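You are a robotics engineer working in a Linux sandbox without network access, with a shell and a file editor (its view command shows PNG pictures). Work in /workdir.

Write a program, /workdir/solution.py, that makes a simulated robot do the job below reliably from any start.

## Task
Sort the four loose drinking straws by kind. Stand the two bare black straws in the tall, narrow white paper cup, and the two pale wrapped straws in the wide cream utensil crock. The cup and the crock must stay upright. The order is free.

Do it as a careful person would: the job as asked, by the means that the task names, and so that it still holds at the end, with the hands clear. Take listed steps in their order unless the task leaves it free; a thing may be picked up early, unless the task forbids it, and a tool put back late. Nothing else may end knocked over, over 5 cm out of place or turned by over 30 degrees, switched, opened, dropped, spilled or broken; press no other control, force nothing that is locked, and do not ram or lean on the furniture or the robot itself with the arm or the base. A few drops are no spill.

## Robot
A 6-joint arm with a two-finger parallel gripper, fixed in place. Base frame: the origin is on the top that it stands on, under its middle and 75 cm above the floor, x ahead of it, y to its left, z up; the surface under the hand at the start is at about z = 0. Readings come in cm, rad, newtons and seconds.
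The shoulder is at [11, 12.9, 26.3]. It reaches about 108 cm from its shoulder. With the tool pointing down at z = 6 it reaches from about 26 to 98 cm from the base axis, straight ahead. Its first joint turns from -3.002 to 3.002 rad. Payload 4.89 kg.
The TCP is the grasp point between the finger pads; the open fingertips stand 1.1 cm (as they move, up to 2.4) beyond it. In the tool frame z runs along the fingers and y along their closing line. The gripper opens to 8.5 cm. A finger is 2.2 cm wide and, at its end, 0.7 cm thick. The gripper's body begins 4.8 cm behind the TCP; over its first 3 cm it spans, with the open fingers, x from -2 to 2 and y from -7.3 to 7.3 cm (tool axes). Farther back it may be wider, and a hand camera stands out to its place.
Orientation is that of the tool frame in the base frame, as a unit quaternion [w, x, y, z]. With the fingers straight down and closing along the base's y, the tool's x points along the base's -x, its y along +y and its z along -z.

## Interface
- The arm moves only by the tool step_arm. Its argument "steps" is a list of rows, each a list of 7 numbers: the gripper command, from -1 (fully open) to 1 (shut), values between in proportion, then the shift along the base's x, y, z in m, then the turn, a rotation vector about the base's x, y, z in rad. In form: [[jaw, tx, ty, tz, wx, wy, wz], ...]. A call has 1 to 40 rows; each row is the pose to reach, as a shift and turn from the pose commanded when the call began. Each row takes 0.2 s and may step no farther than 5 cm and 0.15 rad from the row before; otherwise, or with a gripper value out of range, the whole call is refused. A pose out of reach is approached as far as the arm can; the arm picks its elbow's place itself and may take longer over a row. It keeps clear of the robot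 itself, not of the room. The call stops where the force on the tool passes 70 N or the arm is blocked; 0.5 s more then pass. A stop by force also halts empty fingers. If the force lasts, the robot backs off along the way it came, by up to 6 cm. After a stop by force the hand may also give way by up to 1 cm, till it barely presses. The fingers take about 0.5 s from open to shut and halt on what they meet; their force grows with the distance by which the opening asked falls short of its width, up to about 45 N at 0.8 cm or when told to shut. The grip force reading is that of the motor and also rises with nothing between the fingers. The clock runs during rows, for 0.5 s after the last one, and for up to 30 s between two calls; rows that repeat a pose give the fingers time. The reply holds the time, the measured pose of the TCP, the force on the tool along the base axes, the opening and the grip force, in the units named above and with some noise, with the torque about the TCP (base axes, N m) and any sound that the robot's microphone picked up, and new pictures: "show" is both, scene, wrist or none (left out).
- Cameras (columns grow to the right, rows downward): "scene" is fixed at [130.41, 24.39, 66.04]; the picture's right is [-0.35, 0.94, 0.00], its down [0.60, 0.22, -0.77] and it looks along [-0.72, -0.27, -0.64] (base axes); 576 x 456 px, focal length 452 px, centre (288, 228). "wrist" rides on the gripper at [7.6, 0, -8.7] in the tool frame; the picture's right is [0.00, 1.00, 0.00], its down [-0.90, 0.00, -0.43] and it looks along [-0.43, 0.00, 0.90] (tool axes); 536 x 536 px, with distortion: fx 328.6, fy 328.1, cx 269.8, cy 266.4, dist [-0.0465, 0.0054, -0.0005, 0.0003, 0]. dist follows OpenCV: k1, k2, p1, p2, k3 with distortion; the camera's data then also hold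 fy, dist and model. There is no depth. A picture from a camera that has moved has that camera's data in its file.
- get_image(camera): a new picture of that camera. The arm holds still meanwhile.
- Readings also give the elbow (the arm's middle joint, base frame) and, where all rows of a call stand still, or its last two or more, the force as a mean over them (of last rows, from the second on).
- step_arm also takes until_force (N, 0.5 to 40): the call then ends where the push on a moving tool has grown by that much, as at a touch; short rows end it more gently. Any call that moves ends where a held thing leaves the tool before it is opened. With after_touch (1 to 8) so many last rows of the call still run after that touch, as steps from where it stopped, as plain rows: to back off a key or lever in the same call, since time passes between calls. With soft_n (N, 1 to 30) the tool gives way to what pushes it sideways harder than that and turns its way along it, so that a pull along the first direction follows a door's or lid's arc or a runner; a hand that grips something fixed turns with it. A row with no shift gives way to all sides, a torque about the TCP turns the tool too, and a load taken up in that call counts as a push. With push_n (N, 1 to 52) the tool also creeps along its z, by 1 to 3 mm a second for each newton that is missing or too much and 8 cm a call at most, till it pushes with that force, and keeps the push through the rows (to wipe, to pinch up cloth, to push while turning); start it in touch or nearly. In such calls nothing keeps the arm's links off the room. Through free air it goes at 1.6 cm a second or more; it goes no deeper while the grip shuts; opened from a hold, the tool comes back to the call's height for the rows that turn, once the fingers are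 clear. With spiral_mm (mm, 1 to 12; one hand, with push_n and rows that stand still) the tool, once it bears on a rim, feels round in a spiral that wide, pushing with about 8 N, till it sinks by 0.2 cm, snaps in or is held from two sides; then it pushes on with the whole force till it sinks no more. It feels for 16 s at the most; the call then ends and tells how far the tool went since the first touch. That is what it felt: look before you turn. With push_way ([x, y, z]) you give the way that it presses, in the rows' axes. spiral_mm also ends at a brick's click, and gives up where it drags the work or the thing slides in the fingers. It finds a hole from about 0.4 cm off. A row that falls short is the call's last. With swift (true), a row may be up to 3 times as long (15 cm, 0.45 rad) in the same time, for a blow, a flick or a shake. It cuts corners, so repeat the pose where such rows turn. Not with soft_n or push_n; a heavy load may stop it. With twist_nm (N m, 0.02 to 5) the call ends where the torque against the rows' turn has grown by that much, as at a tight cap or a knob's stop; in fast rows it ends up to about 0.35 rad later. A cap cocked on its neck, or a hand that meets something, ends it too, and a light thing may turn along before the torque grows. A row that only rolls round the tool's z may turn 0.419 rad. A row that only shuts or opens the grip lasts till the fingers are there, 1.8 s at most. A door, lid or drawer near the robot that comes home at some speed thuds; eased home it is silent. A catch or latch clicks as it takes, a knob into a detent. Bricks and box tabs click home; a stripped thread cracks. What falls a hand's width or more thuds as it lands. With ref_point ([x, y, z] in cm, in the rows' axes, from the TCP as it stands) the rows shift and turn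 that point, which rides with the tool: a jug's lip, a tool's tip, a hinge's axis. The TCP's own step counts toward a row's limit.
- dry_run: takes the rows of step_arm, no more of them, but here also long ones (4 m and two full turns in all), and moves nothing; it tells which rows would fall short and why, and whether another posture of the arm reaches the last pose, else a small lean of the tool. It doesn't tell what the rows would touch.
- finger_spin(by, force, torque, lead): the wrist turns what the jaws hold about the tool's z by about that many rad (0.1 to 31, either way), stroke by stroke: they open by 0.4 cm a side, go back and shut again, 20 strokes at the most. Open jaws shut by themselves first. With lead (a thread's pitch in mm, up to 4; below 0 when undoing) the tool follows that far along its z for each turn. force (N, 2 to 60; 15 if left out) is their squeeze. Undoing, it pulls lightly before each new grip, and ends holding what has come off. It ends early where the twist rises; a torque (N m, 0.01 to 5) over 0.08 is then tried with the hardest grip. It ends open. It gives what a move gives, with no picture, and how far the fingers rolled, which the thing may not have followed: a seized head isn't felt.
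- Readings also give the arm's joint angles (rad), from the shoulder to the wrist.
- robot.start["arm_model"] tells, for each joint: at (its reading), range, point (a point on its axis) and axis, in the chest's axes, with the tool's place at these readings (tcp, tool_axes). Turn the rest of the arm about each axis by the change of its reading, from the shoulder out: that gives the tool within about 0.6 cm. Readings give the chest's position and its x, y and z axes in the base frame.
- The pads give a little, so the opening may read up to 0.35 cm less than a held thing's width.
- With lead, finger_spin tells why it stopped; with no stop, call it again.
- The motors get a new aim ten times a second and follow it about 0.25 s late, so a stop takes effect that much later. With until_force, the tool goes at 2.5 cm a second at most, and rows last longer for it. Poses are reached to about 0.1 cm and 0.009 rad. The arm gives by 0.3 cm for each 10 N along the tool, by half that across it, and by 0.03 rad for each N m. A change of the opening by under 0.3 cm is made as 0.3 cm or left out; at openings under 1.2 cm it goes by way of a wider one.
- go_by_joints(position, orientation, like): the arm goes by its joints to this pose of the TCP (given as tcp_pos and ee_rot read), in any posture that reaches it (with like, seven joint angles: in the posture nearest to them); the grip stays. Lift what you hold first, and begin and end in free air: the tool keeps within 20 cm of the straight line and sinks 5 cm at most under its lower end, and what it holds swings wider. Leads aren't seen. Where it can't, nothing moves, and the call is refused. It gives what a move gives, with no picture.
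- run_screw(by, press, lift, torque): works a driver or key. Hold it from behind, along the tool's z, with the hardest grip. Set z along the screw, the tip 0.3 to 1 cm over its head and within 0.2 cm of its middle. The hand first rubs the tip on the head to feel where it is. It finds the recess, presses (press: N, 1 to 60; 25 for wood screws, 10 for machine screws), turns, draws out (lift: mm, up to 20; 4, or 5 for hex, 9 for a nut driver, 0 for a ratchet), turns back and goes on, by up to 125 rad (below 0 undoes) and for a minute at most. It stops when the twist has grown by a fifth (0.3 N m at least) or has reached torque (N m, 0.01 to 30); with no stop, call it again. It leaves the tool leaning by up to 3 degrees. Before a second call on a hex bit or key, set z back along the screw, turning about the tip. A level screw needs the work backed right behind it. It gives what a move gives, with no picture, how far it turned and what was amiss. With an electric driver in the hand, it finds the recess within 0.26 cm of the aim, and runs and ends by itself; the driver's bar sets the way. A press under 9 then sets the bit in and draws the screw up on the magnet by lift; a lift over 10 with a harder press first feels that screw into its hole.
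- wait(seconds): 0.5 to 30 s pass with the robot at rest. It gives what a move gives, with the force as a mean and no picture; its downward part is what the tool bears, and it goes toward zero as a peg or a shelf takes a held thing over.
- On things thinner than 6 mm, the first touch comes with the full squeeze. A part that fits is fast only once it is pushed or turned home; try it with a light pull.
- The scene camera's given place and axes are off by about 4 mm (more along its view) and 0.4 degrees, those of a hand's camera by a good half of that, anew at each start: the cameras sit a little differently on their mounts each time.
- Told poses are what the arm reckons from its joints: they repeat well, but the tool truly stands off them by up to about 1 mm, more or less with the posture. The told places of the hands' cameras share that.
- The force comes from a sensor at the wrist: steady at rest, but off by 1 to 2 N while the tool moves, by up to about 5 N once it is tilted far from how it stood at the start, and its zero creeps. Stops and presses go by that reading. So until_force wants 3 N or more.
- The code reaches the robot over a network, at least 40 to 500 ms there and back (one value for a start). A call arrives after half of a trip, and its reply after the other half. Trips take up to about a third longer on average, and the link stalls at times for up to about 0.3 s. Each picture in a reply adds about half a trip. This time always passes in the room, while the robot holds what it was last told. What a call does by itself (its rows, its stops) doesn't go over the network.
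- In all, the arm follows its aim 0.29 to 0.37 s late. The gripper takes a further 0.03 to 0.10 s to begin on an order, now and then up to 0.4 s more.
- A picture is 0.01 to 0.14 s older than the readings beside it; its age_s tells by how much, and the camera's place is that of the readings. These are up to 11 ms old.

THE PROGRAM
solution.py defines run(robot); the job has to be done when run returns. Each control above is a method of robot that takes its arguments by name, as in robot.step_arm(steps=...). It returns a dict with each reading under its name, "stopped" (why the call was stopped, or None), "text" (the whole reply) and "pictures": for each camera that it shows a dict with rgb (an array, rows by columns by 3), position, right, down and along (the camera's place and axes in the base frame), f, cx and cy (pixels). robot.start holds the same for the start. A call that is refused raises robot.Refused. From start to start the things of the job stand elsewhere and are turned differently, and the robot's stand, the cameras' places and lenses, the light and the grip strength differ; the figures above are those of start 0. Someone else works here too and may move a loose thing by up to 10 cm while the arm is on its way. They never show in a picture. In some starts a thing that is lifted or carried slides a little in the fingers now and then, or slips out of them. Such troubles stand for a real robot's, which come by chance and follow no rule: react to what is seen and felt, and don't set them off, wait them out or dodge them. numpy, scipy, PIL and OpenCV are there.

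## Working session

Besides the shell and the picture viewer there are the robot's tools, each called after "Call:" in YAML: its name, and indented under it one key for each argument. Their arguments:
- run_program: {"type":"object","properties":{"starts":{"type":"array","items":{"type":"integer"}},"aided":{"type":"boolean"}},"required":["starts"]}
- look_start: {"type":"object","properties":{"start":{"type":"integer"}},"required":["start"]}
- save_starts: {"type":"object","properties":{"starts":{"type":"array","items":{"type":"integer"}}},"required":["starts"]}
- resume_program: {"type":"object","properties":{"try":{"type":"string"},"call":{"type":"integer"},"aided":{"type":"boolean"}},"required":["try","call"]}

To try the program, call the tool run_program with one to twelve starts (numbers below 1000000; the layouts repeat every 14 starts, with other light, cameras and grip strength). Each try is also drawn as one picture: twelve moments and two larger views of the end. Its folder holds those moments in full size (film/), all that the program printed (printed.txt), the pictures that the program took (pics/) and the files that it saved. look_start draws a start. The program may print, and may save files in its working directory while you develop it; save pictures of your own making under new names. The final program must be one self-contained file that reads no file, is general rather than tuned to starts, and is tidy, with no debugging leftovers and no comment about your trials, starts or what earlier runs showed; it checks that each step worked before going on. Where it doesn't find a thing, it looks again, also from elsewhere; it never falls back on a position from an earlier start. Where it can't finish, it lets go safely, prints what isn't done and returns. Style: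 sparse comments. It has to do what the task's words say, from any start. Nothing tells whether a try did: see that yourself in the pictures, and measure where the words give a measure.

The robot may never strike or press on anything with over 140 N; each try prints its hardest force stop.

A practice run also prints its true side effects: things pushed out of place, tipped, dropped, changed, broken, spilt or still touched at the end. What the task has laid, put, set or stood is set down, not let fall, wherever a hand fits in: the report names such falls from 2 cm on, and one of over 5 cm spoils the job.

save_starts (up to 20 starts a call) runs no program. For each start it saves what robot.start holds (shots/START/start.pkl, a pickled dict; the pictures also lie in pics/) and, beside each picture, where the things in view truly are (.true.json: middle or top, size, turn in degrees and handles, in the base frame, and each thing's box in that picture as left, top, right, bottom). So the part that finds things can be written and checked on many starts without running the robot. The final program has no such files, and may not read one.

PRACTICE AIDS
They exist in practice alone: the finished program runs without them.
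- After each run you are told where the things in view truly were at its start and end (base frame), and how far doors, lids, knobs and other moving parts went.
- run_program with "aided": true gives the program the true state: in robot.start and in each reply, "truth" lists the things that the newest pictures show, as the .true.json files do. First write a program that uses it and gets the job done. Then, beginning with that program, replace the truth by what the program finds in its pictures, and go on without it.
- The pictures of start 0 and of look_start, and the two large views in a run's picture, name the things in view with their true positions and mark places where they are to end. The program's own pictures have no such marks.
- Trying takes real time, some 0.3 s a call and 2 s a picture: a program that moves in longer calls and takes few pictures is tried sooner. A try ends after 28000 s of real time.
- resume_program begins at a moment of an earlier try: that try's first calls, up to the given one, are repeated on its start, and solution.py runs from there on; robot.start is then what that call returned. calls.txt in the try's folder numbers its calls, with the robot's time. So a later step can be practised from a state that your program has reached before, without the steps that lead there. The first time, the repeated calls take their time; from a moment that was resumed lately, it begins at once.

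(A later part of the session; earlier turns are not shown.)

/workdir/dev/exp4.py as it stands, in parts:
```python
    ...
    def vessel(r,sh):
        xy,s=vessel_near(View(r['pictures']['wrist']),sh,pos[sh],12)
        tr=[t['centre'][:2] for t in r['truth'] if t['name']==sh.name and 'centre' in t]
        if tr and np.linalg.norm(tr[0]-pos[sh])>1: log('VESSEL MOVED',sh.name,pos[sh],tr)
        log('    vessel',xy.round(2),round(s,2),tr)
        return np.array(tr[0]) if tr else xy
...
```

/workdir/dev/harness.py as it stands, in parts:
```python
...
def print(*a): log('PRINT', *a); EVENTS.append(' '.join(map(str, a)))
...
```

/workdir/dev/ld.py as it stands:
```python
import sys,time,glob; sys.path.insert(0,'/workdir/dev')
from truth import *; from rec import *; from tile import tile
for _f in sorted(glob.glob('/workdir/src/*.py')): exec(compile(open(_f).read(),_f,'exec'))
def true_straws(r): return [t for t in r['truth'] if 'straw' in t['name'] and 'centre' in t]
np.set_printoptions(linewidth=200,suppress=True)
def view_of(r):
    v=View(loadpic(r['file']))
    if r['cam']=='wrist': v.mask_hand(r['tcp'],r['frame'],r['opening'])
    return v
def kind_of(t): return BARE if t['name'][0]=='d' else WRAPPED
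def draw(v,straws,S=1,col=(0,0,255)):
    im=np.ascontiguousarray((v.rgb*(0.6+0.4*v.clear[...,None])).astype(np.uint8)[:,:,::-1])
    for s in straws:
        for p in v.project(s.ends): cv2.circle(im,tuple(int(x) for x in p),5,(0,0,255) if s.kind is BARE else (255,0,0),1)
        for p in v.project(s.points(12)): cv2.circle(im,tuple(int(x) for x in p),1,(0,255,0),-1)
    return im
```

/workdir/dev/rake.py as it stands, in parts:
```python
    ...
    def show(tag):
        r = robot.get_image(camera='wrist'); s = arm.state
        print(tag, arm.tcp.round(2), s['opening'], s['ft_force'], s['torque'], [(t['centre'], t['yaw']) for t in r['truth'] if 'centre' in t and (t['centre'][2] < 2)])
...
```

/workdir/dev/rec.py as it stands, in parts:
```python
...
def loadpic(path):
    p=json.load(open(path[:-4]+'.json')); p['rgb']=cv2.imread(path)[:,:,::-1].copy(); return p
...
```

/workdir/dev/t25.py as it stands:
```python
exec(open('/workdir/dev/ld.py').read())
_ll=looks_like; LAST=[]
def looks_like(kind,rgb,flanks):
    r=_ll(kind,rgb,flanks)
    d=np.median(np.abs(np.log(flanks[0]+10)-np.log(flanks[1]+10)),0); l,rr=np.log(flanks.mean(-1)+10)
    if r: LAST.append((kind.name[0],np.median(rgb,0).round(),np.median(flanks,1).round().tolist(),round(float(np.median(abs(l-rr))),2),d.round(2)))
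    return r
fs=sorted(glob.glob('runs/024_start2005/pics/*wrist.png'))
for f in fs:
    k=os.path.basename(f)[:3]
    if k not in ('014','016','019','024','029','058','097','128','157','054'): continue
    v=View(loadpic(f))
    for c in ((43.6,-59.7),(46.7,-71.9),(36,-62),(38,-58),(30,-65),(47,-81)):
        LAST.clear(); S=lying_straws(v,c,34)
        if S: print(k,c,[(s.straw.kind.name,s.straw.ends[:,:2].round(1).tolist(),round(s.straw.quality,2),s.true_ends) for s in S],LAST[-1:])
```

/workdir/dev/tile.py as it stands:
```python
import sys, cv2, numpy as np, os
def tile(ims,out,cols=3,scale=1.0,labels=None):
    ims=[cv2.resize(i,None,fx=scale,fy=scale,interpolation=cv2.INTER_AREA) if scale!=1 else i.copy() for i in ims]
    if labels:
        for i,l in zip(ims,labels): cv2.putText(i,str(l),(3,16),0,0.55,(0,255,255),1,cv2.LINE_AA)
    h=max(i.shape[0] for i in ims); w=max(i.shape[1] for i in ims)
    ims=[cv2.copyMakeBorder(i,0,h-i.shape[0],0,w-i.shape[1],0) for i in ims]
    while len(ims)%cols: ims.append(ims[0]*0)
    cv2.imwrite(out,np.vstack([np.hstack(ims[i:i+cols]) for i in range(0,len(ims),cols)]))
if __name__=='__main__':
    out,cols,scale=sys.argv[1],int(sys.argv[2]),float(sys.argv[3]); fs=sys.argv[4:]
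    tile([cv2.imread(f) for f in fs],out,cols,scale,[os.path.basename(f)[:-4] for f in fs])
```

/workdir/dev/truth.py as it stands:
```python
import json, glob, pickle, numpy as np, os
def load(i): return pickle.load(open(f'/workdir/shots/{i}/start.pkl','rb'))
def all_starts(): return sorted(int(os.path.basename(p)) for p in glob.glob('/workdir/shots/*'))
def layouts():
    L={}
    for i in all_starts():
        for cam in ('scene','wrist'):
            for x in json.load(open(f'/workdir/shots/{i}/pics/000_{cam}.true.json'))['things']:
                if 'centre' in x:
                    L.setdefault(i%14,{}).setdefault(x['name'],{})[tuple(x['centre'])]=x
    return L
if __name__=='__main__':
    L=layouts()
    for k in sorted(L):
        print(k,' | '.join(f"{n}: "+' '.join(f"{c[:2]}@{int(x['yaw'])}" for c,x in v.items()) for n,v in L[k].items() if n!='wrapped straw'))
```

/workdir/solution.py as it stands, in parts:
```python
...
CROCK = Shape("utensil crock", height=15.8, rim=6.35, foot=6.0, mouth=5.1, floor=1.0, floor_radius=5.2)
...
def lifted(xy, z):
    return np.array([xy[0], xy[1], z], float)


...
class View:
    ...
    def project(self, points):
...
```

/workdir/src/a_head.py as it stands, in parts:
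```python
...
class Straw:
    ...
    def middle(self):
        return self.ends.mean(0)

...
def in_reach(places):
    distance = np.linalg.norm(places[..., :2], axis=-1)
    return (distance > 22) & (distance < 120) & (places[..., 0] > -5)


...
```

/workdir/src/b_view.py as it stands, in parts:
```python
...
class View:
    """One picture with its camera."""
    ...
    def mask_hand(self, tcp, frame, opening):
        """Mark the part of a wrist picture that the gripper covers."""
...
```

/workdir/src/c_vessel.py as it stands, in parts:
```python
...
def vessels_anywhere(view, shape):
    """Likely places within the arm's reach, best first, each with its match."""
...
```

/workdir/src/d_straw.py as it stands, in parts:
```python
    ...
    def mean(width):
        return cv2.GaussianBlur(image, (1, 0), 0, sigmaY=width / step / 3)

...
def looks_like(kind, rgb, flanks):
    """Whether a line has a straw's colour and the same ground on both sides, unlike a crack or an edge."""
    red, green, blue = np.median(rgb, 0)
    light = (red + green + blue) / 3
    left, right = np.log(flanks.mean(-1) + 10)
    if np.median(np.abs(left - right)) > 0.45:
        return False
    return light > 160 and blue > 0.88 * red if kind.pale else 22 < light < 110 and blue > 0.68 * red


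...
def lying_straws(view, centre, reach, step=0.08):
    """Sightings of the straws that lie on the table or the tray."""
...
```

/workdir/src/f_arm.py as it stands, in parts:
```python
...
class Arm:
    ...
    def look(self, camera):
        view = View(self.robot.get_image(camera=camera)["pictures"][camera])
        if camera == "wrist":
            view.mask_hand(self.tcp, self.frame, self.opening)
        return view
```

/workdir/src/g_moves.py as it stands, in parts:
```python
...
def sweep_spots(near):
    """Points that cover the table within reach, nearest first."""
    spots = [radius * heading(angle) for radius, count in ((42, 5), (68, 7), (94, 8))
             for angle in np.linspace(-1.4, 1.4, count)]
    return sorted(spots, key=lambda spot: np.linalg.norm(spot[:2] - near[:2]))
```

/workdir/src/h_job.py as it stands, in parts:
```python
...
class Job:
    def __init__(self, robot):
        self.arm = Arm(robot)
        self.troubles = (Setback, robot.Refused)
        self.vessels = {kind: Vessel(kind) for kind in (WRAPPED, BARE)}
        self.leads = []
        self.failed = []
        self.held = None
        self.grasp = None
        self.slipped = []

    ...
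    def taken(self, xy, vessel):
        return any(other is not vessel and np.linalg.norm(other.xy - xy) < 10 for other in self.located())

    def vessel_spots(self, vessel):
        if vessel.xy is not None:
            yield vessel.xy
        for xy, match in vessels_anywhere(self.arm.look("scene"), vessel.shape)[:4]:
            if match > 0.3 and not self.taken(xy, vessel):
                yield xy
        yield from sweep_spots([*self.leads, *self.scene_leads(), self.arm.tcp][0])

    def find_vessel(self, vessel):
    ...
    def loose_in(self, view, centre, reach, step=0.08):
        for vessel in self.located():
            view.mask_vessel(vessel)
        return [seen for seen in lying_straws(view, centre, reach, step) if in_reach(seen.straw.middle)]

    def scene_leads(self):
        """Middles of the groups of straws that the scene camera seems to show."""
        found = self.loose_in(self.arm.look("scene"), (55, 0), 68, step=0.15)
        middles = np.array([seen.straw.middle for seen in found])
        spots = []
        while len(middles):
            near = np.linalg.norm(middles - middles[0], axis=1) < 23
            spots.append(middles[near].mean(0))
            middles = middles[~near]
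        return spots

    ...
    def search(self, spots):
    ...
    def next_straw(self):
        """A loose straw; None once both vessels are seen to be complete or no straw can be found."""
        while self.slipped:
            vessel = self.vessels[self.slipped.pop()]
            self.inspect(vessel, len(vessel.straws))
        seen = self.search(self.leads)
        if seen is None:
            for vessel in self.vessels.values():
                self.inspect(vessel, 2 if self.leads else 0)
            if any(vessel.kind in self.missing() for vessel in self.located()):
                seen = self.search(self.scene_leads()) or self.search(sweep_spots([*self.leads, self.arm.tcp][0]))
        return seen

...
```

```bash
cd /workdir && python3 - <<'E'
import pickle,numpy as np
np.set_printoptions(precision=2,suppress=True,linewidth=200)
O=pickle.load(open('dev/t26.pkl','rb'))
for pale in (False,True):
    for ok in (True,False):
        S=[o for o in O if o['pale']==pale and o['ok']==ok]
        if not S: continue
        print('pale',pale,'true',ok,len(S))
        for k,f in (('grey',lambda o:o['grey']),('maxch',lambda o:o['ch'].max()),('hue',lambda o:o['hue'])):
            print('  ',k,np.percentile([f(o) for o in S],[0,50,90,97,99,100]))
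print()
for o in O:
    if not o['ok'] or o['grey']>0.25: print(o['name'],o['tag'][-7:],'P' if o['pale'] else 'B',o['ok'],round(o['q'],2),o['te'],o['mid'][:2].round(),round(o['grey'],2),o['ch'],round(o['hue'],2),o['core'].round(),o['fl'].round().tolist())
E
```

```text
pale False true True 415
   grey [0.   0.02 0.08 0.09 0.11 0.14]
   maxch [0.01 0.02 0.08 0.1  0.12 0.15]
   hue [0.   0.01 0.01 0.02 0.03 0.03]
pale False true False 20
   grey [0.04 0.07 0.14 0.18 0.2  0.21]
   maxch [0.04 0.07 0.15 0.25 0.28 0.3 ]
   hue [0.   0.01 0.03 0.2  0.28 0.32]
pale True true True 626
   grey [0.01 0.03 0.09 0.12 0.23 0.3 ]
   maxch [0.01 0.03 0.09 0.14 0.32 0.38]
   hue [0.   0.01 0.02 0.04 0.11 0.13]
pale True true False 18
   grey [0.02 0.09 0.1  0.14 0.17 0.18]
   maxch [0.03 0.09 0.35 0.36 0.36 0.36]
   hue [0.   0.01 0.6  0.6  0.6  0.6 ]

010_start42/102 :search P False 0.86 [False, True] [109.  -6.] 0.18 [0.19 0.18 0.17] 0.02 [167. 178. 185.] [[127.0, 133.0, 129.0], [114.0, 120.0, 119.0]]
010_start44/010 :search P False 1.0 [False, True] [75. -1.] 0.04 [0.24 0.05 0.36] 0.59 [171. 170. 159.] [[125.0, 142.0, 163.0], [158.0, 145.0, 109.0]]
010_start44/042 :search P False 1.0 [False, True] [75.  0.] 0.04 [0.25 0.05 0.36] 0.6 [172. 171. 158.] [[121.0, 138.0, 159.0], [159.0, 146.0, 110.0]]
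010_start44/132 :search P False 0.99 [False, True] [75. -2.] 0.05 [0.25 0.06 0.35] 0.6 [176. 176. 168.] [[133.0, 151.0, 173.0], [170.0, 157.0, 117.0]]
010_start47/144 :search P False 0.85 [True, True] [76. 53.] 0.09 [0.09 0.09 0.09] 0.01 [171. 187. 187.] [[85.0, 93.0, 89.0], [107.0, 115.0, 109.0]]
010_start47/165 :search P False 0.86 [True, False] [76. 54.] 0.09 [0.09 0.08 0.09] 0.01 [177. 193. 194.] [[88.0, 97.0, 96.0], [108.0, 118.0, 112.0]]
010_start47/172 :search P False 0.85 [True, False] [76. 54.] 0.09 [0.09 0.09 0.09] 0.01 [174. 190. 191.] [[93.0, 103.0, 100.0], [108.0, 117.0, 111.0]]
010_start47/193 :search P False 0.86 [True, False] [76. 54.] 0.1 [0.1 0.1 0.1] 0.01 [188. 204. 204.] [[89.0, 98.0, 96.0], [121.0, 130.0, 121.0]]
010_start47/200 :search P False 0.86 [True, False] [76. 54.] 0.08 [0.08 0.08 0.08] 0.01 [189. 206. 207.] [[100.0, 109.0, 104.0], [117.0, 125.0, 117.0]]
010_start47/227 :search P False 0.86 [True, False] [76. 53.] 0.1 [0.1 0.1 0.1] 0.01 [187. 204. 204.] [[99.0, 108.0, 101.0], [118.0, 126.0, 117.0]]
010_start47/234 :search P False 0.87 [True, False] [76. 54.] 0.09 [0.09 0.09 0.1 ] 0.01 [171. 187. 187.] [[92.0, 101.0, 95.0], [106.0, 113.0, 105.0]]
010_start47/240 :search P False 0.85 [True, False] [76. 54.] 0.09 [0.09 0.09 0.1 ] 0.01 [181. 197. 198.] [[92.0, 101.0, 97.0], [119.0, 127.0, 117.0]]
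011_start18/073 line_up B False 1.0 [False, True] [ 38. -85.] 0.21 [0.21 0.21 0.22] 0.01 [31. 33. 34.] [[156.0, 163.0, 157.0], [124.0, 130.0, 123.0]]
011_start18/205 :search B False 1.0 [True, False] [ 38. -83.] 0.07 [0.07 0.07 0.07] 0.01 [27. 30. 30.] [[127.0, 134.0, 128.0], [135.0, 142.0, 135.0]]
011_start3/171 :search P False 0.92 [True, True] [102.  -4.] 0.02 [0.03 0.02 0.02] 0.0 [231. 242. 246.] [[154.0, 168.0, 173.0], [154.0, 165.0, 173.0]]
011_start37/095 :search B False 0.9 [True, True] [ 43. -48.] 0.05 [0.05 0.05 0.05] 0.01 [36. 39. 39.] [[133.0, 142.0, 135.0], [151.0, 159.0, 149.0]]
011_start37/109 :search B False 0.94 [True, True] [ 44. -48.] 0.04 [0.04 0.03 0.04] 0.01 [39. 43. 43.] [[145.0, 153.0, 142.0], [162.0, 171.0, 162.0]]
011_start37/138 :search B False 0.91 [True, True] [ 44. -48.] 0.05 [0.05 0.05 0.04] 0.01 [32. 35. 35.] [[125.0, 132.0, 126.0], [138.0, 144.0, 136.0]]
011_start37/193 :search B False 0.88 [False, True] [ 44. -46.] 0.05 [0.05 0.05 0.05] 0.01 [35. 39. 37.] [[133.0, 142.0, 134.0], [147.0, 156.0, 149.0]]
011_start37/197 :search B False 0.89 [True, True] [ 49. -44.] 0.13 [0.14 0.13 0.12] 0.01 [37. 41. 41.] [[146.0, 153.0, 146.0], [152.0, 161.0, 153.0]]
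011_start37/224 :search B False 0.91 [False, True] [ 43. -45.] 0.09 [0.09 0.08 0.09] 0.01 [36. 39. 40.] [[144.0, 153.0, 146.0], [157.0, 166.0, 158.0]]
011_start37/272 :search B False 0.86 [False, True] [ 44. -46.] 0.04 [0.04 0.03 0.03] 0.01 [32. 35. 35.] [[123.0, 132.0, 125.0], [135.0, 144.0, 137.0]]
011_start37/278 :search B False 0.9 [False, True] [ 49. -44.] 0.12 [0.12 0.12 0.13] 0.01 [36. 40. 39.] [[147.0, 154.0, 146.0], [148.0, 157.0, 150.0]]
011_start37/371 :search B False 0.89 [False, True] [ 44. -46.] 0.04 [0.04 0.04 0.04] 0.01 [35. 38. 39.] [[133.0, 141.0, 134.0], [148.0, 157.0, 149.0]]
011_start37/400 :search B False 0.86 [False, True] [ 44. -46.] 0.04 [0.04 0.04 0.04] 0.01 [34. 37. 37.] [[131.0, 141.0, 134.0], [146.0, 155.0, 147.0]]
011_start37/414 :search B False 0.89 [False, True] [ 49. -44.] 0.12 [0.12 0.12 0.12] 0.01 [37. 41. 41.] [[146.0, 153.0, 147.0], [155.0, 163.0, 155.0]]
011_start37/429 :search P False 0.87 [True, True] [56. 53.] 0.09 [0.09 0.09 0.08] 0.02 [224. 237. 242.] [[129.0, 138.0, 137.0], [142.0, 149.0, 147.0]]
011_start37/429 :search P False 0.87 [True, True] [48. 59.] 0.08 [0.08 0.08 0.07] 0.01 [206. 220. 225.] [[152.0, 162.0, 157.0], [138.0, 146.0, 144.0]]
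011_start38/066 :search B False 0.98 [False, True] [ 29. -94.] 0.08 [0.08 0.07 0.08] 0.01 [23. 25. 25.] [[134.0, 139.0, 134.0], [127.0, 134.0, 128.0]]
011_start38/178 :search B False 1.0 [False, True] [ 28. -90.] 0.07 [0.07 0.07 0.07] 0.01 [26. 28. 28.] [[125.0, 131.0, 126.0], [135.0, 141.0, 135.0]]
011_start38/178 :search B False 1.0 [False, True] [ 29. -93.] 0.14 [0.15 0.13 0.15] 0.02 [26. 29. 29.] [[140.0, 145.0, 139.0], [116.0, 121.0, 116.0]]
020_start14/124 :search P False 0.9 [True, True] [111.  -9.] 0.05 [0.05 0.06 0.05] 0.01 [193. 201. 207.] [[133.0, 136.0, 133.0], [122.0, 126.0, 125.0]]
020_start14/126 :search P False 0.85 [True, True] [111.   3.] 0.1 [0.11 0.1  0.1 ] 0.01 [181. 189. 196.] [[123.0, 125.0, 122.0], [110.0, 114.0, 112.0]]
020_start15/149 :search P False 0.96 [True, False] [63. 69.] 0.08 [0.08 0.08 0.07] 0.01 [195. 202. 218.] [[118.0, 122.0, 128.0], [128.0, 132.0, 135.0]]
020_start15/187 :search B False 0.96 [False, True] [15. 56.] 0.06 [0.07 0.06 0.07] 0.11 [27. 29. 32.] [[190.0, 153.0, 98.0], [197.0, 152.0, 94.0]]
020_start24/132 line_up B False 0.89 [True, False] [32. -9.] 0.16 [0.3  0.19 0.06] 0.32 [55. 56. 52.] [[42.0, 47.0, 49.0], [58.0, 55.0, 50.0]]
020_start36/188 :search B False 0.97 [True, True] [ 74. -11.] 0.12 [0.13 0.12 0.12] 0.01 [40. 41. 45.] [[152.0, 154.0, 151.0], [120.0, 121.0, 124.0]]
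020_start37/094 :search B False 0.89 [True, True] [ 43. -48.] 0.04 [0.04 0.04 0.04] 0.0 [32. 35. 35.] [[142.0, 148.0, 139.0], [146.0, 153.0, 146.0]]
020_start4/135 :search P True 1.0 [True, True] [49. -8.] 0.27 [0.24 0.26 0.34] 0.11 [242. 248. 245.] [[146.0, 132.0, 90.0], [188.0, 174.0, 132.0]]
020_start4/149 :search P True 1.0 [False, True] [51. -8.] 0.3 [0.26 0.29 0.38] 0.12 [236. 243. 240.] [[187.0, 173.0, 131.0], [140.0, 126.0, 85.0]]
020_start4/163 :search P True 1.0 [True, True] [49. -8.] 0.29 [0.26 0.28 0.37] 0.11 [246. 252. 250.] [[148.0, 133.0, 90.0], [195.0, 180.0, 136.0]]
020_start4/177 :search P True 1.0 [False, True] [50. -8.] 0.27 [0.24 0.26 0.34] 0.11 [252. 255. 254.] [[200.0, 185.0, 140.0], [153.0, 138.0, 95.0]]
020_start4/189 :search P True 1.0 [True, False] [48. -8.] 0.28 [0.24 0.27 0.36] 0.12 [246. 252. 249.] [[190.0, 176.0, 133.0], [146.0, 131.0, 89.0]]
020_start4/191 :search P True 1.0 [True, False] [48. -8.] 0.29 [0.26 0.27 0.35] 0.09 [228. 234. 230.] [[181.0, 167.0, 126.0], [139.0, 126.0, 86.0]]
```

```bash
cd /workdir && python3 - <<'E'
import re
p='src/d_straw.py'; s=open(p).read()
assert s.count("np.abs(left - right)) > 0.45")==1
open(p,'w').write(s.replace("np.abs(left - right)) > 0.45","np.abs(left - right)) > 0.35"))
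p='src/h_job.py'; s=open(p).read()
def rep(a,b):
    global s
    assert s.count(a)==1,a
    s=s.replace(a,b)
rep('''        self.troubles = (Setback, robot.Refused)
''','''        self.troubles = (Setback, robot.Refused)
        self.first_view = View(robot.start["pictures"]["scene"])
''')
rep('''        for xy, match in vessels_anywhere(self.arm.look("scene"), vessel.shape)[:4]:
            if match > 0.3 and not self.taken(xy, vessel):
                yield xy
        yield from sweep_spots([*self.leads, *self.scene_leads(), self.arm.tcp][0])
''','''        for xy, match in vessels_anywhere(self.arm.look("scene"), vessel.shape)[:4]:
            if match > 0.3 and not self.taken(xy, vessel):
                yield xy
        yield from sweep_spots([*self.leads, *self.scene_leads(self.first_view), self.arm.tcp][0])
''')
rep('''    def scene_leads(self):
        """Middles of the groups of straws that the scene camera seems to show."""
        found = self.loose_in(self.arm.look("scene"), (55, 0), 68, step=0.15)
''','''    def scene_leads(self, view):
        """Middles of the groups of straws that a scene picture seems to show."""
        found = self.loose_in(view, (55, 0), 68, step=0.15)
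''')
rep('''                seen = self.search(self.scene_leads()) or self.search(sweep_spots([*self.leads, self.arm.tcp][0]))
''','''                seen = (self.search(self.scene_leads(self.arm.look("scene")))
                        or self.search(self.scene_leads(self.first_view))
                        or self.search(sweep_spots([*self.leads, self.arm.tcp][0])))
''')
open(p,'w').write(s)
E
python3 dev/t25.py | cut -c1-170
cat > dev/t27.py <<'E'
exec(open('/workdir/dev/ld.py').read())
from multiprocessing import Pool
cv2.setNumThreads(1)
L=layouts()
def one(d):
    n=int(d.split('start')[-1]); v=View(loadpic(d+'/pics/000_scene.png'))
    S=[s for s in lying_straws(v,(55,0),68,0.15) if in_reach(s.straw.middle)]
    m=np.array([s.straw.middle for s in S]); spots=[]
    while len(m):
        near=np.linalg.norm(m-m[0],axis=1)<23; spots.append(m[near].mean(0)); m=m[~near]
    tray=np.mean([c for k,x in L[n%14].items() if 'straw' in k for c in x],0)
    return n,[round(float(np.linalg.norm((s-tray)[:2]))) for s in spots]
if __name__=='__main__':
    with Pool(2) as p:
        for r in p.map(one,sorted(glob.glob('/workdir/runs/02[34]_*'))): print(r,end=' ')
E
timeout 500 python3 dev/t27.py
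```

```text
058 (43.6, -59.7) [('black straw', [[52.3, -33.1], [39.5, -20.6]], 1.0, [True, False])] [('b', array([35., 36., 33.], dtype=float32), [[250.0, 241.0, 200.0], [239.0, 229.
058 (38, -58) [('black straw', [[52.3, -33.2], [39.5, -20.7]], 1.0, [True, False])] [('b', array([59., 65., 72.], dtype=float32), [[133.0, 144.0, 160.0], [95.0, 111.0, 12
128 (43.6, -59.7) [('black straw', [[48.9, -41.6], [33.4, -26.6]], 1.0, [True, False])] [('b', array([23., 24., 24.], dtype=float32), [[66.0, 61.0, 45.0], [57.0, 62.0, 66
128 (38, -58) [('black straw', [[48.8, -41.6], [33.5, -26.6]], 1.0, [True, False])] [('b', array([53., 58., 64.], dtype=float32), [[123.0, 136.0, 148.0], [85.0, 99.0, 115
128 (30, -65) [('black straw', [[49.1, -41.6], [33.4, -26.8]], 1.0, [True, False])] [('b', array([23., 24., 24.], dtype=float32), [[65.0, 60.0, 45.0], [57.0, 61.0, 67.0]]
157 (38, -58) [('black straw', [[49.9, -30.8], [39.7, -20.9]], 0.98, [True, False])] [('b', array([33., 35., 32.], dtype=float32), [[231.0, 225.0, 188.0], [228.0, 219.0, 
(1005, [4]) (112, [2]) (113, [1]) (122, [1]) (123456, [1]) (124, [3, 25]) (2010, [1]) (30017, [4]) (45678, [3]) (500003, [1]) (777777, [0]) (999998, [5]) (2000, [4]) (2001, [1]) (2002, [4]) (2003, [1]) (2004, [1]) (2005, [0]) (2006, [1]) (2007, [5]) (2008, [2]) (2009, [0]) (2011, [4]) (2012, [0]) 
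```

```bash
cd /workdir && cat src/*.py > solution.py && python3 -m py_compile solution.py && awk 'length>120' solution.py | wc -l && diff dev/good_024.py solution.py; md5sum solution.py; python3 -m pyflakes solution.py 2>&1 | head
```

```text
0
368c368
<     if np.median(np.abs(left - right)) > 0.45:
---
>     if np.median(np.abs(left - right)) > 0.35:
913a914
>         self.first_view = View(robot.start["pictures"]["scene"])
986c987
<         yield from sweep_spots([*self.leads, *self.scene_leads(), self.arm.tcp][0])
---
>         yield from sweep_spots([*self.leads, *self.scene_leads(self.first_view), self.arm.tcp][0])
1041,1043c1042,1044
<     def scene_leads(self):
<         """Middles of the groups of straws that the scene camera seems to show."""
<         found = self.loose_in(self.arm.look("scene"), (55, 0), 68, step=0.15)
---
>     def scene_leads(self, view):
>         """Middles of the groups of straws that a scene picture seems to show."""
>         found = self.loose_in(view, (55, 0), 68, step=0.15)
1077c1078,1080
<                 seen = self.search(self.scene_leads()) or self.search(sweep_spots([*self.leads, self.arm.tcp][0]))
---
>                 seen = (self.search(self.scene_leads(self.arm.look("scene")))
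>                         or self.search(self.scene_leads(self.first_view))
>                         or self.search(sweep_spots([*self.leads, self.arm.tcp][0])))
782d98dcbeabd7b9b2d87a66fd7d0621  solution.py
python3.13: No module named pyflakes
```

Call:
run_program:
  starts: [2005,3000,3001,3002,3003,3004,3005,3006,3007,3008,3009,3010]

```text
start 2005: the program ran to its end; ended at 217 s after 111 calls; force stops 0; side effects: none; picture: runs/025_start2005/film.png
truly, at the start (base frame, cm): drinking straw middle [45.2, -25.5, 0.9], turned 135.0 degrees; paper cup top [17.9, -55.8, 0.6], turned 75.0 degrees; drinking straw middle [55.1, -15.6, 0.9], turned 135.0 degrees; wrapped straw middle [50.1, -20.6, 0.9], turned 135.0 degrees; wrapped straw middle [60.0, -10.7, 0.9], turned 135.0 degrees; bamboo tray middle [51.9, -17.4, 0.8], turned 45.0 degrees
truly, at the end (base frame, cm): drinking straw middle [19.5, -58.4, 10.9], turned 124.0 degrees; paper cup top [17.9, -55.8, 0.6], turned 75.0 degrees; drinking straw middle [16.4, -58.4, 10.9], turned 61.0 degrees; wrapped straw middle [94.1, 7.8, 12.4], turned -136.0 degrees; wrapped straw middle [94.1, 2.0, 12.4], turned 136.0 degrees; paper cup middle [17.9, -55.8, 7.3], turned 75.0 degrees
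Done: two black straws stand in the cup and two wrapped straws in the crock.

start 3000: the program ran to its end; ended at 290 s after 124 calls; force stops 0; side effects: none; picture: runs/025_start3000/film.png
truly, at the start (base frame, cm): drinking straw middle [50.0, -34.8, 0.9], turned 180.0 degrees; paper cup top [39.1, -73.2, 0.6], turned -67.0 degrees; drinking straw middle [50.0, -20.8, 0.9], turned 180.0 degrees; wrapped straw middle [50.0, -27.8, 0.9], turned 180.0 degrees; crock top [51.1, 6.9, 1.0], turned 70.0 degrees; wrapped straw middle [50.0, -13.8, 0.9], turned 180.0 degrees; paper cup middle [39.1, -73.2, 7.3], turned -67.0 degrees; bamboo tray middle [49.0, -24.3, 0.8], turned 90.0 degrees
truly, at the end (base frame, cm): drinking straw middle [41.1, -75.6, 10.9], turned 135.0 degrees; paper cup top [39.1, -73.2, 0.6], turned -67.0 degrees; drinking straw middle [38.1, -76.0, 10.9], turned 69.0 degrees; wrapped straw middle [54.9, 4.6, 12.5], turned 158.0 degrees; crock top [51.1, 6.9, 1.0], turned 70.0 degrees; wrapped straw middle [53.9, 10.1, 12.4], turned -125.0 degrees; paper cup middle [39.1, -73.2, 7.3], turned -67.0 degrees
Done: two black straws stand in the cup and two wrapped straws in the crock.

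start 3001: the program ran to its end; ended at 238 s after 117 calls; force stops 0; side effects: none; picture: runs/025_start3001/film.png
truly, at the start (base frame, cm): drinking straw middle [75.0, -2.0, 0.9], turned 180.0 degrees; paper cup top [74.2, -35.4, 0.6], turned 2.0 degrees; drinking straw middle [75.0, 12.0, 0.9], turned 180.0 degrees; wrapped straw middle [75.0, 5.0, 0.9], turned 180.0 degrees; wrapped straw middle [75.0, 19.0, 0.9], turned 180.0 degrees; utensil crock middle [71.6, 36.4, 8.0], turned -9.0 degrees
truly, at the end (base frame, cm): drinking straw middle [75.3, -38.1, 10.9], turned -71.0 degrees; paper cup top [74.2, -35.4, 0.6], turned 2.0 degrees; drinking straw middle [76.8, -34.5, 10.8], turned 20.0 degrees; wrapped straw middle [74.6, 39.5, 12.4], turned 45.0 degrees; wrapped straw middle [75.9, 35.8, 12.3], turned -13.0 degrees; paper cup middle [74.2, -35.4, 7.3], turned 2.0 degrees
Done: two black straws stand in the cup and two wrapped straws in the crock.

start 3002: the program ran to its end; ended at 247 s after 122 calls; force stops 0; side effects: none; picture: runs/025_start3002/film.png
truly, at the start (base frame, cm): drinking straw middle [50.1, -20.7, 0.9], turned 135.0 degrees; paper cup top [23.6, -51.2, 0.6], turned -116.0 degrees; drinking straw middle [60.0, -10.8, 0.9], turned 135.0 degrees; wrapped straw middle [55.0, -15.7, 0.9], turned 135.0 degrees; wrapped straw middle [64.9, -5.8, 0.9], turned 135.0 degrees; paper cup middle [23.6, -51.2, 7.3], turned -116.0 degrees
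truly, at the end (base frame, cm): drinking straw middle [22.5, -54.1, 10.9], turned 66.0 degrees; paper cup top [23.6, -51.2, 0.6], turned -116.0 degrees; drinking straw middle [25.4, -53.7, 10.9], turned -49.0 degrees; wrapped straw middle [90.4, 15.5, 12.5], turned 149.0 degrees; wrapped straw middle [89.5, 21.0, 12.5], turned -123.0 degrees; paper cup middle [23.6, -51.2, 7.3], turned -116.0 degrees
the black straw isn't where it was
Done: two black straws stand in the cup and two wrapped straws in the crock.

start 3003: the program ran to its end; ended at 290 s after 117 calls; force stops 0; side effects: none; picture: runs/025_start3003/film.png
truly, at the start (base frame, cm): drinking straw middle [75.0, -3.2, 0.9], turned -180.0 degrees; paper cup top [82.5, -20.5, 0.6], turned -28.0 degrees; drinking straw middle [75.0, 10.8, 0.9], turned -180.0 degrees; wrapped straw middle [75.0, 3.8, 0.9], turned -180.0 degrees; wrapped straw middle [75.0, 17.8, 0.9], turned -180.0 degrees; paper cup middle [82.5, -20.5, 7.3], turned -28.0 degrees
truly, at the end (base frame, cm): drinking straw middle [85.1, -19.1, 10.9], turned 30.0 degrees; paper cup top [82.5, -20.5, 0.6], turned -28.0 degrees; drinking straw middle [84.2, -23.0, 10.9], turned -33.0 degrees; wrapped straw middle [69.6, 42.6, 12.4], turned 4.0 degrees; wrapped straw middle [66.4, 46.9, 12.4], turned 75.0 degrees; paper cup middle [82.5, -20.5, 7.3], turned -28.0 degrees
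Done: two black straws stand in the cup and two wrapped straws in the crock.

start 3004: the program ran to its end; ended at 254 s after 118 calls; force stops 0; side effects: none; picture: runs/025_start3004/film.png
truly, at the start (base frame, cm): drinking straw middle [69.4, 15.5, 0.9], turned 180.0 degrees; drinking straw middle [69.4, 29.5, 0.9], turned 180.0 degrees; wrapped straw middle [69.4, 22.5, 0.9], turned -180.0 degrees; wrapped straw middle [69.4, 36.5, 0.9], turned -180.0 degrees; bamboo tray middle [68.4, 26.0, 0.8], turned 90.0 degrees; utensil crock middle [59.4, 62.8, 8.0], turned -18.0 degrees
truly, at the end (base frame, cm): drinking straw middle [64.6, -8.8, 10.9], turned 5.0 degrees; paper cup top [61.6, -9.3, 0.6], turned -156.0 degrees; drinking straw middle [63.4, -11.8, 10.9], turned -45.0 degrees; paper cup middle [61.6, -9.3, 7.3], turned -156.0 degrees
Done: two black straws stand in the cup and two wrapped straws in the crock.

start 3005: the program ran to its end; ended at 211 s after 112 calls; force stops 0; side effects: none; picture: runs/025_start3005/film.png
truly, at the start (base frame, cm): drinking straw middle [50.0, -19.7, 0.9], turned 180.0 degrees; drinking straw middle [50.0, -5.7, 0.9], turned 180.0 degrees; wrapped straw middle [50.0, -12.7, 0.9], turned 180.0 degrees; wrapped straw middle [50.0, 1.3, 0.9], turned 180.0 degrees; bamboo tray middle [49.0, -9.2, 0.8], turned 90.0 degrees; paper cup middle [44.6, -36.6, 7.3], turned -147.0 degrees
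truly, at the end (base frame, cm): drinking straw middle [47.6, -36.4, 10.9], turned -177.0 degrees; paper cup top [44.6, -36.6, 0.6], turned -147.0 degrees; drinking straw middle [45.0, -39.5, 10.9], turned 96.0 degrees; wrapped straw middle [47.8, 45.2, 12.3], turned -163.0 degrees; paper cup middle [44.6, -36.6, 7.3], turned -147.0 degrees
Done: two black straws stand in the cup and two wrapped straws in the crock.

start 3006: the program ran to its end; ended at 208 s after 111 calls; force stops 0; side effects: none; picture: runs/025_start3006/film.png
truly, at the start (base frame, cm): drinking straw middle [50.0, -47.5, 0.9], turned 180.0 degrees; drinking straw middle [50.0, -33.5, 0.9], turned 180.0 degrees; wrapped straw middle [50.0, -40.5, 0.9], turned 180.0 degrees; wrapped straw middle [50.0, -26.5, 0.9], turned 180.0 degrees; bamboo tray middle [49.0, -37.0, 0.8], turned 90.0 degrees; utensil crock middle [46.1, -5.4, 8.0], turned 139.0 degrees
truly, at the end (base frame, cm): drinking straw middle [29.9, -85.6, 10.9], turned 63.0 degrees; paper cup top [31.1, -82.8, 0.6], turned -53.0 degrees; drinking straw middle [33.6, -84.4, 10.9], turned 149.0 degrees; paper cup middle [31.1, -82.8, 7.3], turned -53.0 degrees
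Done: two black straws stand in the cup and two wrapped straws in the crock.

start 3007: the program ran to its end; ended at 216 s after 110 calls; force stops 0; side effects: none; picture: runs/025_start3007/film.png
truly, at the start (base frame, cm): drinking straw middle [56.0, -5.0, 0.9], turned 90.0 degrees; drinking straw middle [70.0, -5.0, 0.9], turned 90.0 degrees; wrapped straw middle [63.0, -5.0, 0.9], turned 90.0 degrees; wrapped straw middle [77.0, -5.0, 0.9], turned 90.0 degrees; paper cup middle [37.0, -11.1, 7.3], turned -67.0 degrees
truly, at the end (base frame, cm): drinking straw middle [38.7, -8.5, 10.9], turned -117.0 degrees; paper cup top [37.0, -11.1, 0.6], turned -67.0 degrees; drinking straw middle [36.4, -13.9, 10.9], turned 78.0 degrees; wrapped straw middle [107.1, 11.6, 12.4], turned -109.0 degrees; wrapped straw middle [107.8, 3.8, 12.4], turned 116.0 degrees; paper cup middle [37.0, -11.1, 7.3], turned -67.0 degrees
Done: two black straws stand in the cup and two wrapped straws in the crock.

start 3008: the program ran to its end; ended at 235 s after 111 calls; force stops 0; side effects: none; picture: runs/025_start3008/film.png
truly, at the start (base frame, cm): drinking straw middle [45.0, -45.6, 0.9], turned -180.0 degrees; paper cup top [39.5, -78.6, 0.6], turned -47.0 degrees; drinking straw middle [45.0, -31.6, 0.9], turned -180.0 degrees; wrapped straw middle [45.0, -38.6, 0.9], turned -180.0 degrees; wrapped straw middle [45.0, -24.6, 0.9], turned -180.0 degrees; bamboo tray middle [44.0, -35.1, 0.8], turned 90.0 degrees; utensil crock middle [55.1, 5.9, 8.0], turned -46.0 degrees
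truly, at the end (base frame, cm): drinking straw middle [42.2, -79.9, 10.9], turned 161.0 degrees; paper cup top [39.5, -78.6, 0.6], turned -47.0 degrees; drinking straw middle [38.5, -81.4, 10.9], turned 70.0 degrees; wrapped straw middle [58.6, 3.4, 12.4], turned 143.0 degrees; wrapped straw middle [57.6, 9.5, 12.4], turned -119.0 degrees; paper cup middle [39.5, -78.6, 7.3], turned -47.0 degrees
Done: two black straws stand in the cup and two wrapped straws in the crock.

start 3009: the program ran to its end; ended at 274 s after 140 calls; force stops 0; side effects: none; picture: runs/025_start3009/film.png
truly, at the start (base frame, cm): drinking straw middle [53.5, -44.5, 0.9], turned -180.0 degrees; drinking straw middle [53.5, -30.5, 0.9], turned -180.0 degrees; wrapped straw middle [53.5, -37.5, 0.9], turned -180.0 degrees; wrapped straw middle [53.5, -23.5, 0.9], turned -180.0 degrees; paper cup middle [38.3, -74.1, 7.3], turned 120.0 degrees
truly, at the end (base frame, cm): drinking straw middle [37.5, -77.0, 10.9], turned 73.0 degrees; paper cup top [38.3, -74.1, 0.6], turned 120.0 degrees; drinking straw middle [40.4, -76.2, 10.9], turned 133.0 degrees; wrapped straw middle [48.6, 21.4, 12.4], turned -150.0 degrees; wrapped straw middle [46.5, 23.3, 12.4], turned -114.0 degrees; paper cup middle [38.3, -74.1, 7.3], turned 120.0 degrees
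Done: two black straws stand in the cup and two wrapped straws in the crock.

start 3010: the program ran to its end; ended at 206 s after 110 calls; force stops 0; side effects: none; picture: runs/025_start3010/film.png
truly, at the start (base frame, cm): drinking straw middle [56.3, -5.0, 0.9], turned 90.0 degrees; paper cup top [39.2, 6.3, 0.6], turned 135.0 degrees; drinking straw middle [70.3, -5.0, 0.9], turned 90.0 degrees; wrapped straw middle [63.3, -5.0, 0.9], turned 90.0 degrees; wrapped straw middle [77.3, -5.0, 0.9], turned 90.0 degrees
truly, at the end (base frame, cm): drinking straw middle [39.3, 3.4, 10.8], turned 90.0 degrees; paper cup top [39.2, 6.3, 0.6], turned 135.0 degrees; drinking straw middle [40.2, 9.2, 10.9], turned -109.0 degrees; wrapped straw middle [99.7, -5.9, 12.4], turned 144.0 degrees; wrapped straw middle [99.4, -0.3, 12.4], turned -143.0 degrees; paper cup middle [39.2, 6.3, 7.3], turned 135.0 degrees
Done: two black straws stand in the cup and two wrapped straws in the crock.
```

```bash
cd /workdir && cp solution.py dev/good_025.py && cat > dev/t28.py <<'E'
exec(open('/workdir/dev/ld.py').read())
L=layouts(); ims=[]; labs=[]
for d in sys.argv[1:]:
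    fs=sorted(glob.glob(f'/workdir/runs/{d}/pics/*wrist.png'))[-4:]
    best=None
    for f in fs[::-1]:
        v=View(loadpic(f))
        c=vessels_anywhere(v,CROCK)
        if c and c[0][1]>0.5 and v.pos[2]>45: best=(f,v,c[0][0]); break
    if best is None: print('none',d); continue
    f,v,xy=best; u,w=v.project(lifted(xy,14)).astype(int)
    im=cv2.copyMakeBorder(cv2.imread(f),150,150,150,150,0)[w+30:w+270,u+30:u+270]
    ims.append(cv2.resize(im,None,fx=1.5,fy=1.5,interpolation=cv2.INTER_CUBIC)); labs.append(d[4:]+' '+os.path.basename(f)[:3])
tile(ims,'/workdir/dev/t.png',min(4,len(ims)),1.0,labs)
E
python3 dev/t28.py 025_start3004 025_start3005 025_start3006; head -40 runs/025_start3002/calls.txt | cut -c1-120; ls runs/025_start3002/pics/*.png | xargs -n1 basename | tr '\n' ' '
```

```text
1 0.1 s get_image
2 6.4 s step_arm
3 7.5 s step_arm
4 7.7 s get_image
5 8.2 s get_image
6 14.5 s step_arm
7 15.9 s step_arm
8 16.1 s get_image
9 16.5 s get_image
10 23.0 s step_arm
11 23.2 s get_image
12 24.2 s get_image
13 27.8 s step_arm
14 28.0 s get_image
15 28.4 s get_image
16 30.4 s step_arm
17 32.2 s step_arm
18 34.8 s step_arm
19 36.1 s step_arm
20 38.0 s step_arm
21 38.1 s get_image
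22 40.3 s step_arm
23 42.4 s step_arm
24 47.2 s step_arm
25 47.4 s get_image
26 49.9 s step_arm
27 53.3 s step_arm
28 53.5 s get_image
29 58.5 s step_arm
30 60.4 s step_arm
31 62.4 s step_arm
32 65.9 s step_arm
33 66.1 s get_image
34 71.0 s step_arm
35 71.1 s get_image
36 72.2 s get_image
37 75.6 s step_arm
38 75.8 s get_image
39 76.2 s get_image
40 78.7 s step_arm
000_scene.png 000_wrist.png 001_scene.png 005_wrist.png 006_scene.png 010_wrist.png 011_scene.png 014_wrist.png 015_scene.png 017_scene.png 018_wrist.png 025_wrist.png 031_wrist.png 035_wrist.png 042_wrist.png 045_wrist.png 046_scene.png 048_scene.png 049_wrist.png 054_wrist.png 055_scene.png 057_scene.png 058_wrist.png 065_wrist.png 071_wrist.png 075_wrist.png 081_wrist.png 084_wrist.png 085_scene.png 087_scene.png 088_wrist.png 095_wrist.png 100_wrist.png 103_wrist.png 109_wrist.png 112_wrist.png 113_scene.png 116_scene.png 117_wrist.png 124_wrist.png 130_wrist.png 133_wrist.png 139_wrist.png 142_wrist.png 144_wrist.png 147_wrist.png 
```

View /workdir/dev/t.png

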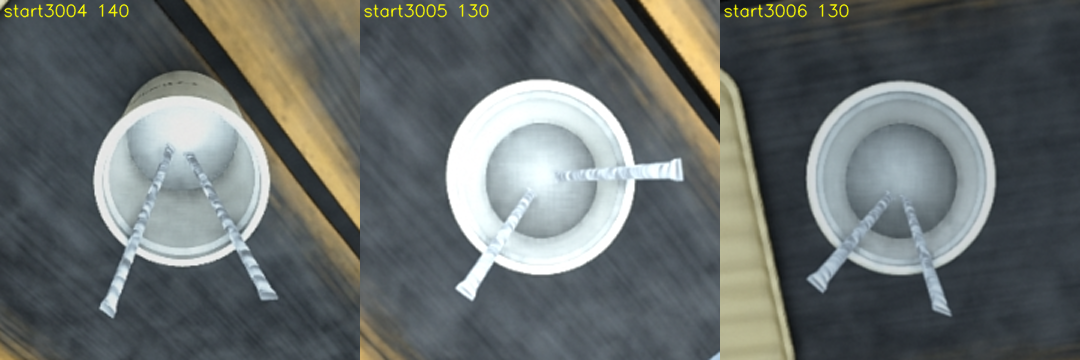

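```bash
cd /workdir && P=runs/025_start3002/pics && python3 dev/tile.py dev/u.png 3 0.8 $P/045_wrist.png $P/049_wrist.png $P/054_wrist.png $P/058_wrist.png $P/046_scene.png $P/048_scene.png && sed -n 40,50p runs/025_start3002/calls.txt
```

```text
40 78.7 s step_arm
41 80.7 s step_arm
42 83.8 s step_arm
43 84.0 s get_image
44 85.2 s get_image
45 88.8 s step_arm
46 89.0 s get_image
47 89.4 s get_image
48 91.5 s step_arm
49 93.2 s step_arm
50 95.5 s step_arm
```

View /workdir/dev/u.png

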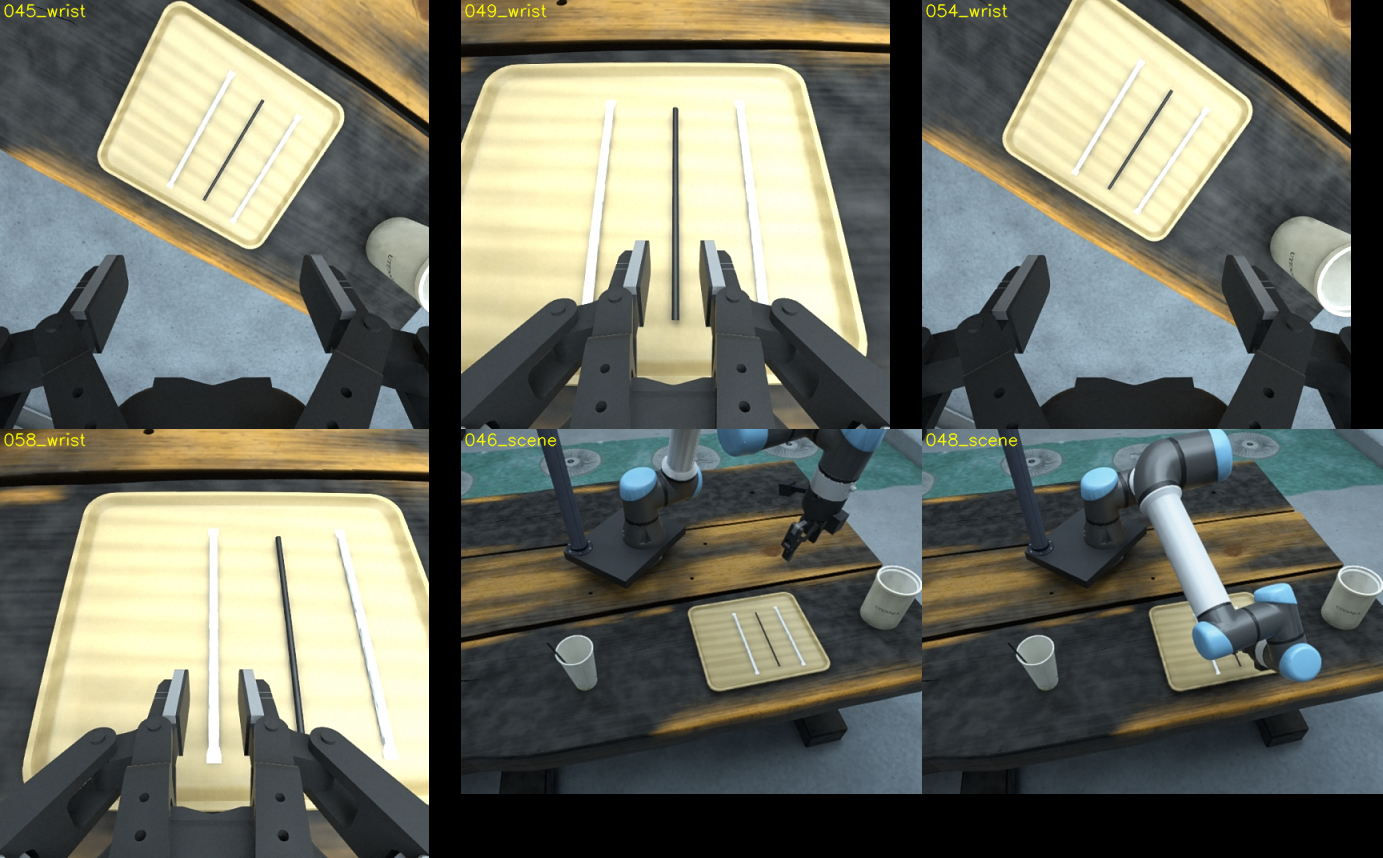

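```bash
cd /workdir && cat > dev/t29.py <<'E'
exec(open('/workdir/dev/ld.py').read())
_ll=looks_like; _tr=trace
def looks_like(kind,rgb,flanks):
    r=_ll(kind,rgb,flanks); l,rr=np.log(flanks.mean(-1)+10)
    print('     looks',r,np.median(rgb,0).round(),np.median(flanks,1).round().tolist(),round(float(np.median(abs(l-rr))),2)); return r
def trace(view,guess,play=0.8):
    s=_tr(view,guess,play)
    print('  trace',guess.kind.name,guess.ends[:,:2].round(1).tolist(),round(guess.quality,2),'->',s and (s.straw.ends[:,:2].round(1).tolist(),round(s.straw.quality,2),s.true_ends)); return s
f=sys.argv[1]; c=eval(sys.argv[2]); p=loadpic(f); v=View(p)
# hand pose from the camera's pose
p0=loadpic(os.path.dirname(f)+'/000_wrist.png')
A=np.array([[0,1,0],[-.9,0,-.43],[-.43,0,.9]]); U,_,Vt=np.linalg.svd(A); A=U@Vt
frame=v.axes.T@A; tcp=v.pos-frame@np.array([7.6,0,-8.7]); v.mask_hand(tcp,frame,2.6)
S=lying_straws(v,c,26)
print([(s.straw.kind.name,s.straw.middle.round(1),round(s.straw.quality,2),s.true_ends) for s in S])
E
python3 dev/t29.py runs/025_start3002/pics/049_wrist.png "(60,-10.8)"
```

```text
     looks False [106. 114. 119.] [[255.0, 253.0, 205.0], [254.0, 253.0, 204.0]] 0.01
  trace black straw [[67.9, -18.8], [53.0, -3.9]] 0.95 -> None
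     looks False [12.  9.  6.] [[75.0, 79.0, 77.0], [189.0, 155.0, 97.0]] 0.61
  trace black straw [[42.1, -0.8], [56.9, 14.1]] 0.88 -> None
     looks True [255. 255. 255.] [[253.0, 245.0, 195.0], [254.0, 254.0, 202.0]] 0.02
  trace wrapped straw [[61.7, -23.3], [45.8, -6.0]] 0.7 -> ([[58.4, -19.5], [47.2, -7.7]], 1.0, [False, True])
     looks True [255. 255. 255.] [[254.0, 251.0, 199.0], [254.0, 253.0, 200.0]] 0.02
  trace wrapped straw [[58.4, -19.5], [47.2, -7.7]] 1.0 -> ([[58.4, -19.3], [47.2, -7.7]], 1.0, [False, True])
     looks True [255. 255. 255.] [[255.0, 255.0, 220.0], [255.0, 254.0, 213.0]] 0.01
  trace wrapped straw [[69.2, -10.3], [52.5, 6.3]] 0.68 -> ([[68.0, -9.4], [56.9, 1.8]], 0.99, [False, True])
     looks True [255. 255. 255.] [[255.0, 255.0, 220.0], [255.0, 254.0, 213.0]] 0.01
  trace wrapped straw [[68.0, -9.4], [56.9, 1.8]] 0.99 -> ([[68.0, -9.4], [56.9, 1.8]], 0.99, [False, True])
     looks False [12.  9.  6.] [[78.0, 80.0, 78.0], [194.0, 159.0, 97.0]] 0.6
  trace black straw [[43.9, -0.9], [57.4, 15.2]] 0.53 -> None
     looks True [255. 255. 255.] [[255.0, 254.0, 203.0], [254.0, 250.0, 198.0]] 0.01
  trace wrapped straw [[62.6, -21.6], [44.6, -6.5]] 0.46 -> ([[58.6, -18.8], [47.0, -7.8]], 1.0, [False, True])
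     looks True [255. 255. 255.] [[255.0, 253.0, 202.0], [254.0, 253.0, 200.0]] 0.01
  trace wrapped straw [[58.6, -18.8], [47.0, -7.8]] 1.0 -> ([[58.7, -19.1], [47.0, -7.7]], 1.0, [False, True])
     looks False [255. 255. 213.] [[75.0, 81.0, 83.0], [223.0, 209.0, 150.0]] 0.82
  trace wrapped straw [[75.8, -6.6], [59.2, 10.0]] 0.46 -> None
[('wrapped straw', array([ 52.9, -13.5,   0.9]), 1.0, [False, True]), ('wrapped straw', array([62.4, -3.8,  0.9]), 0.99, [False, True])]
```

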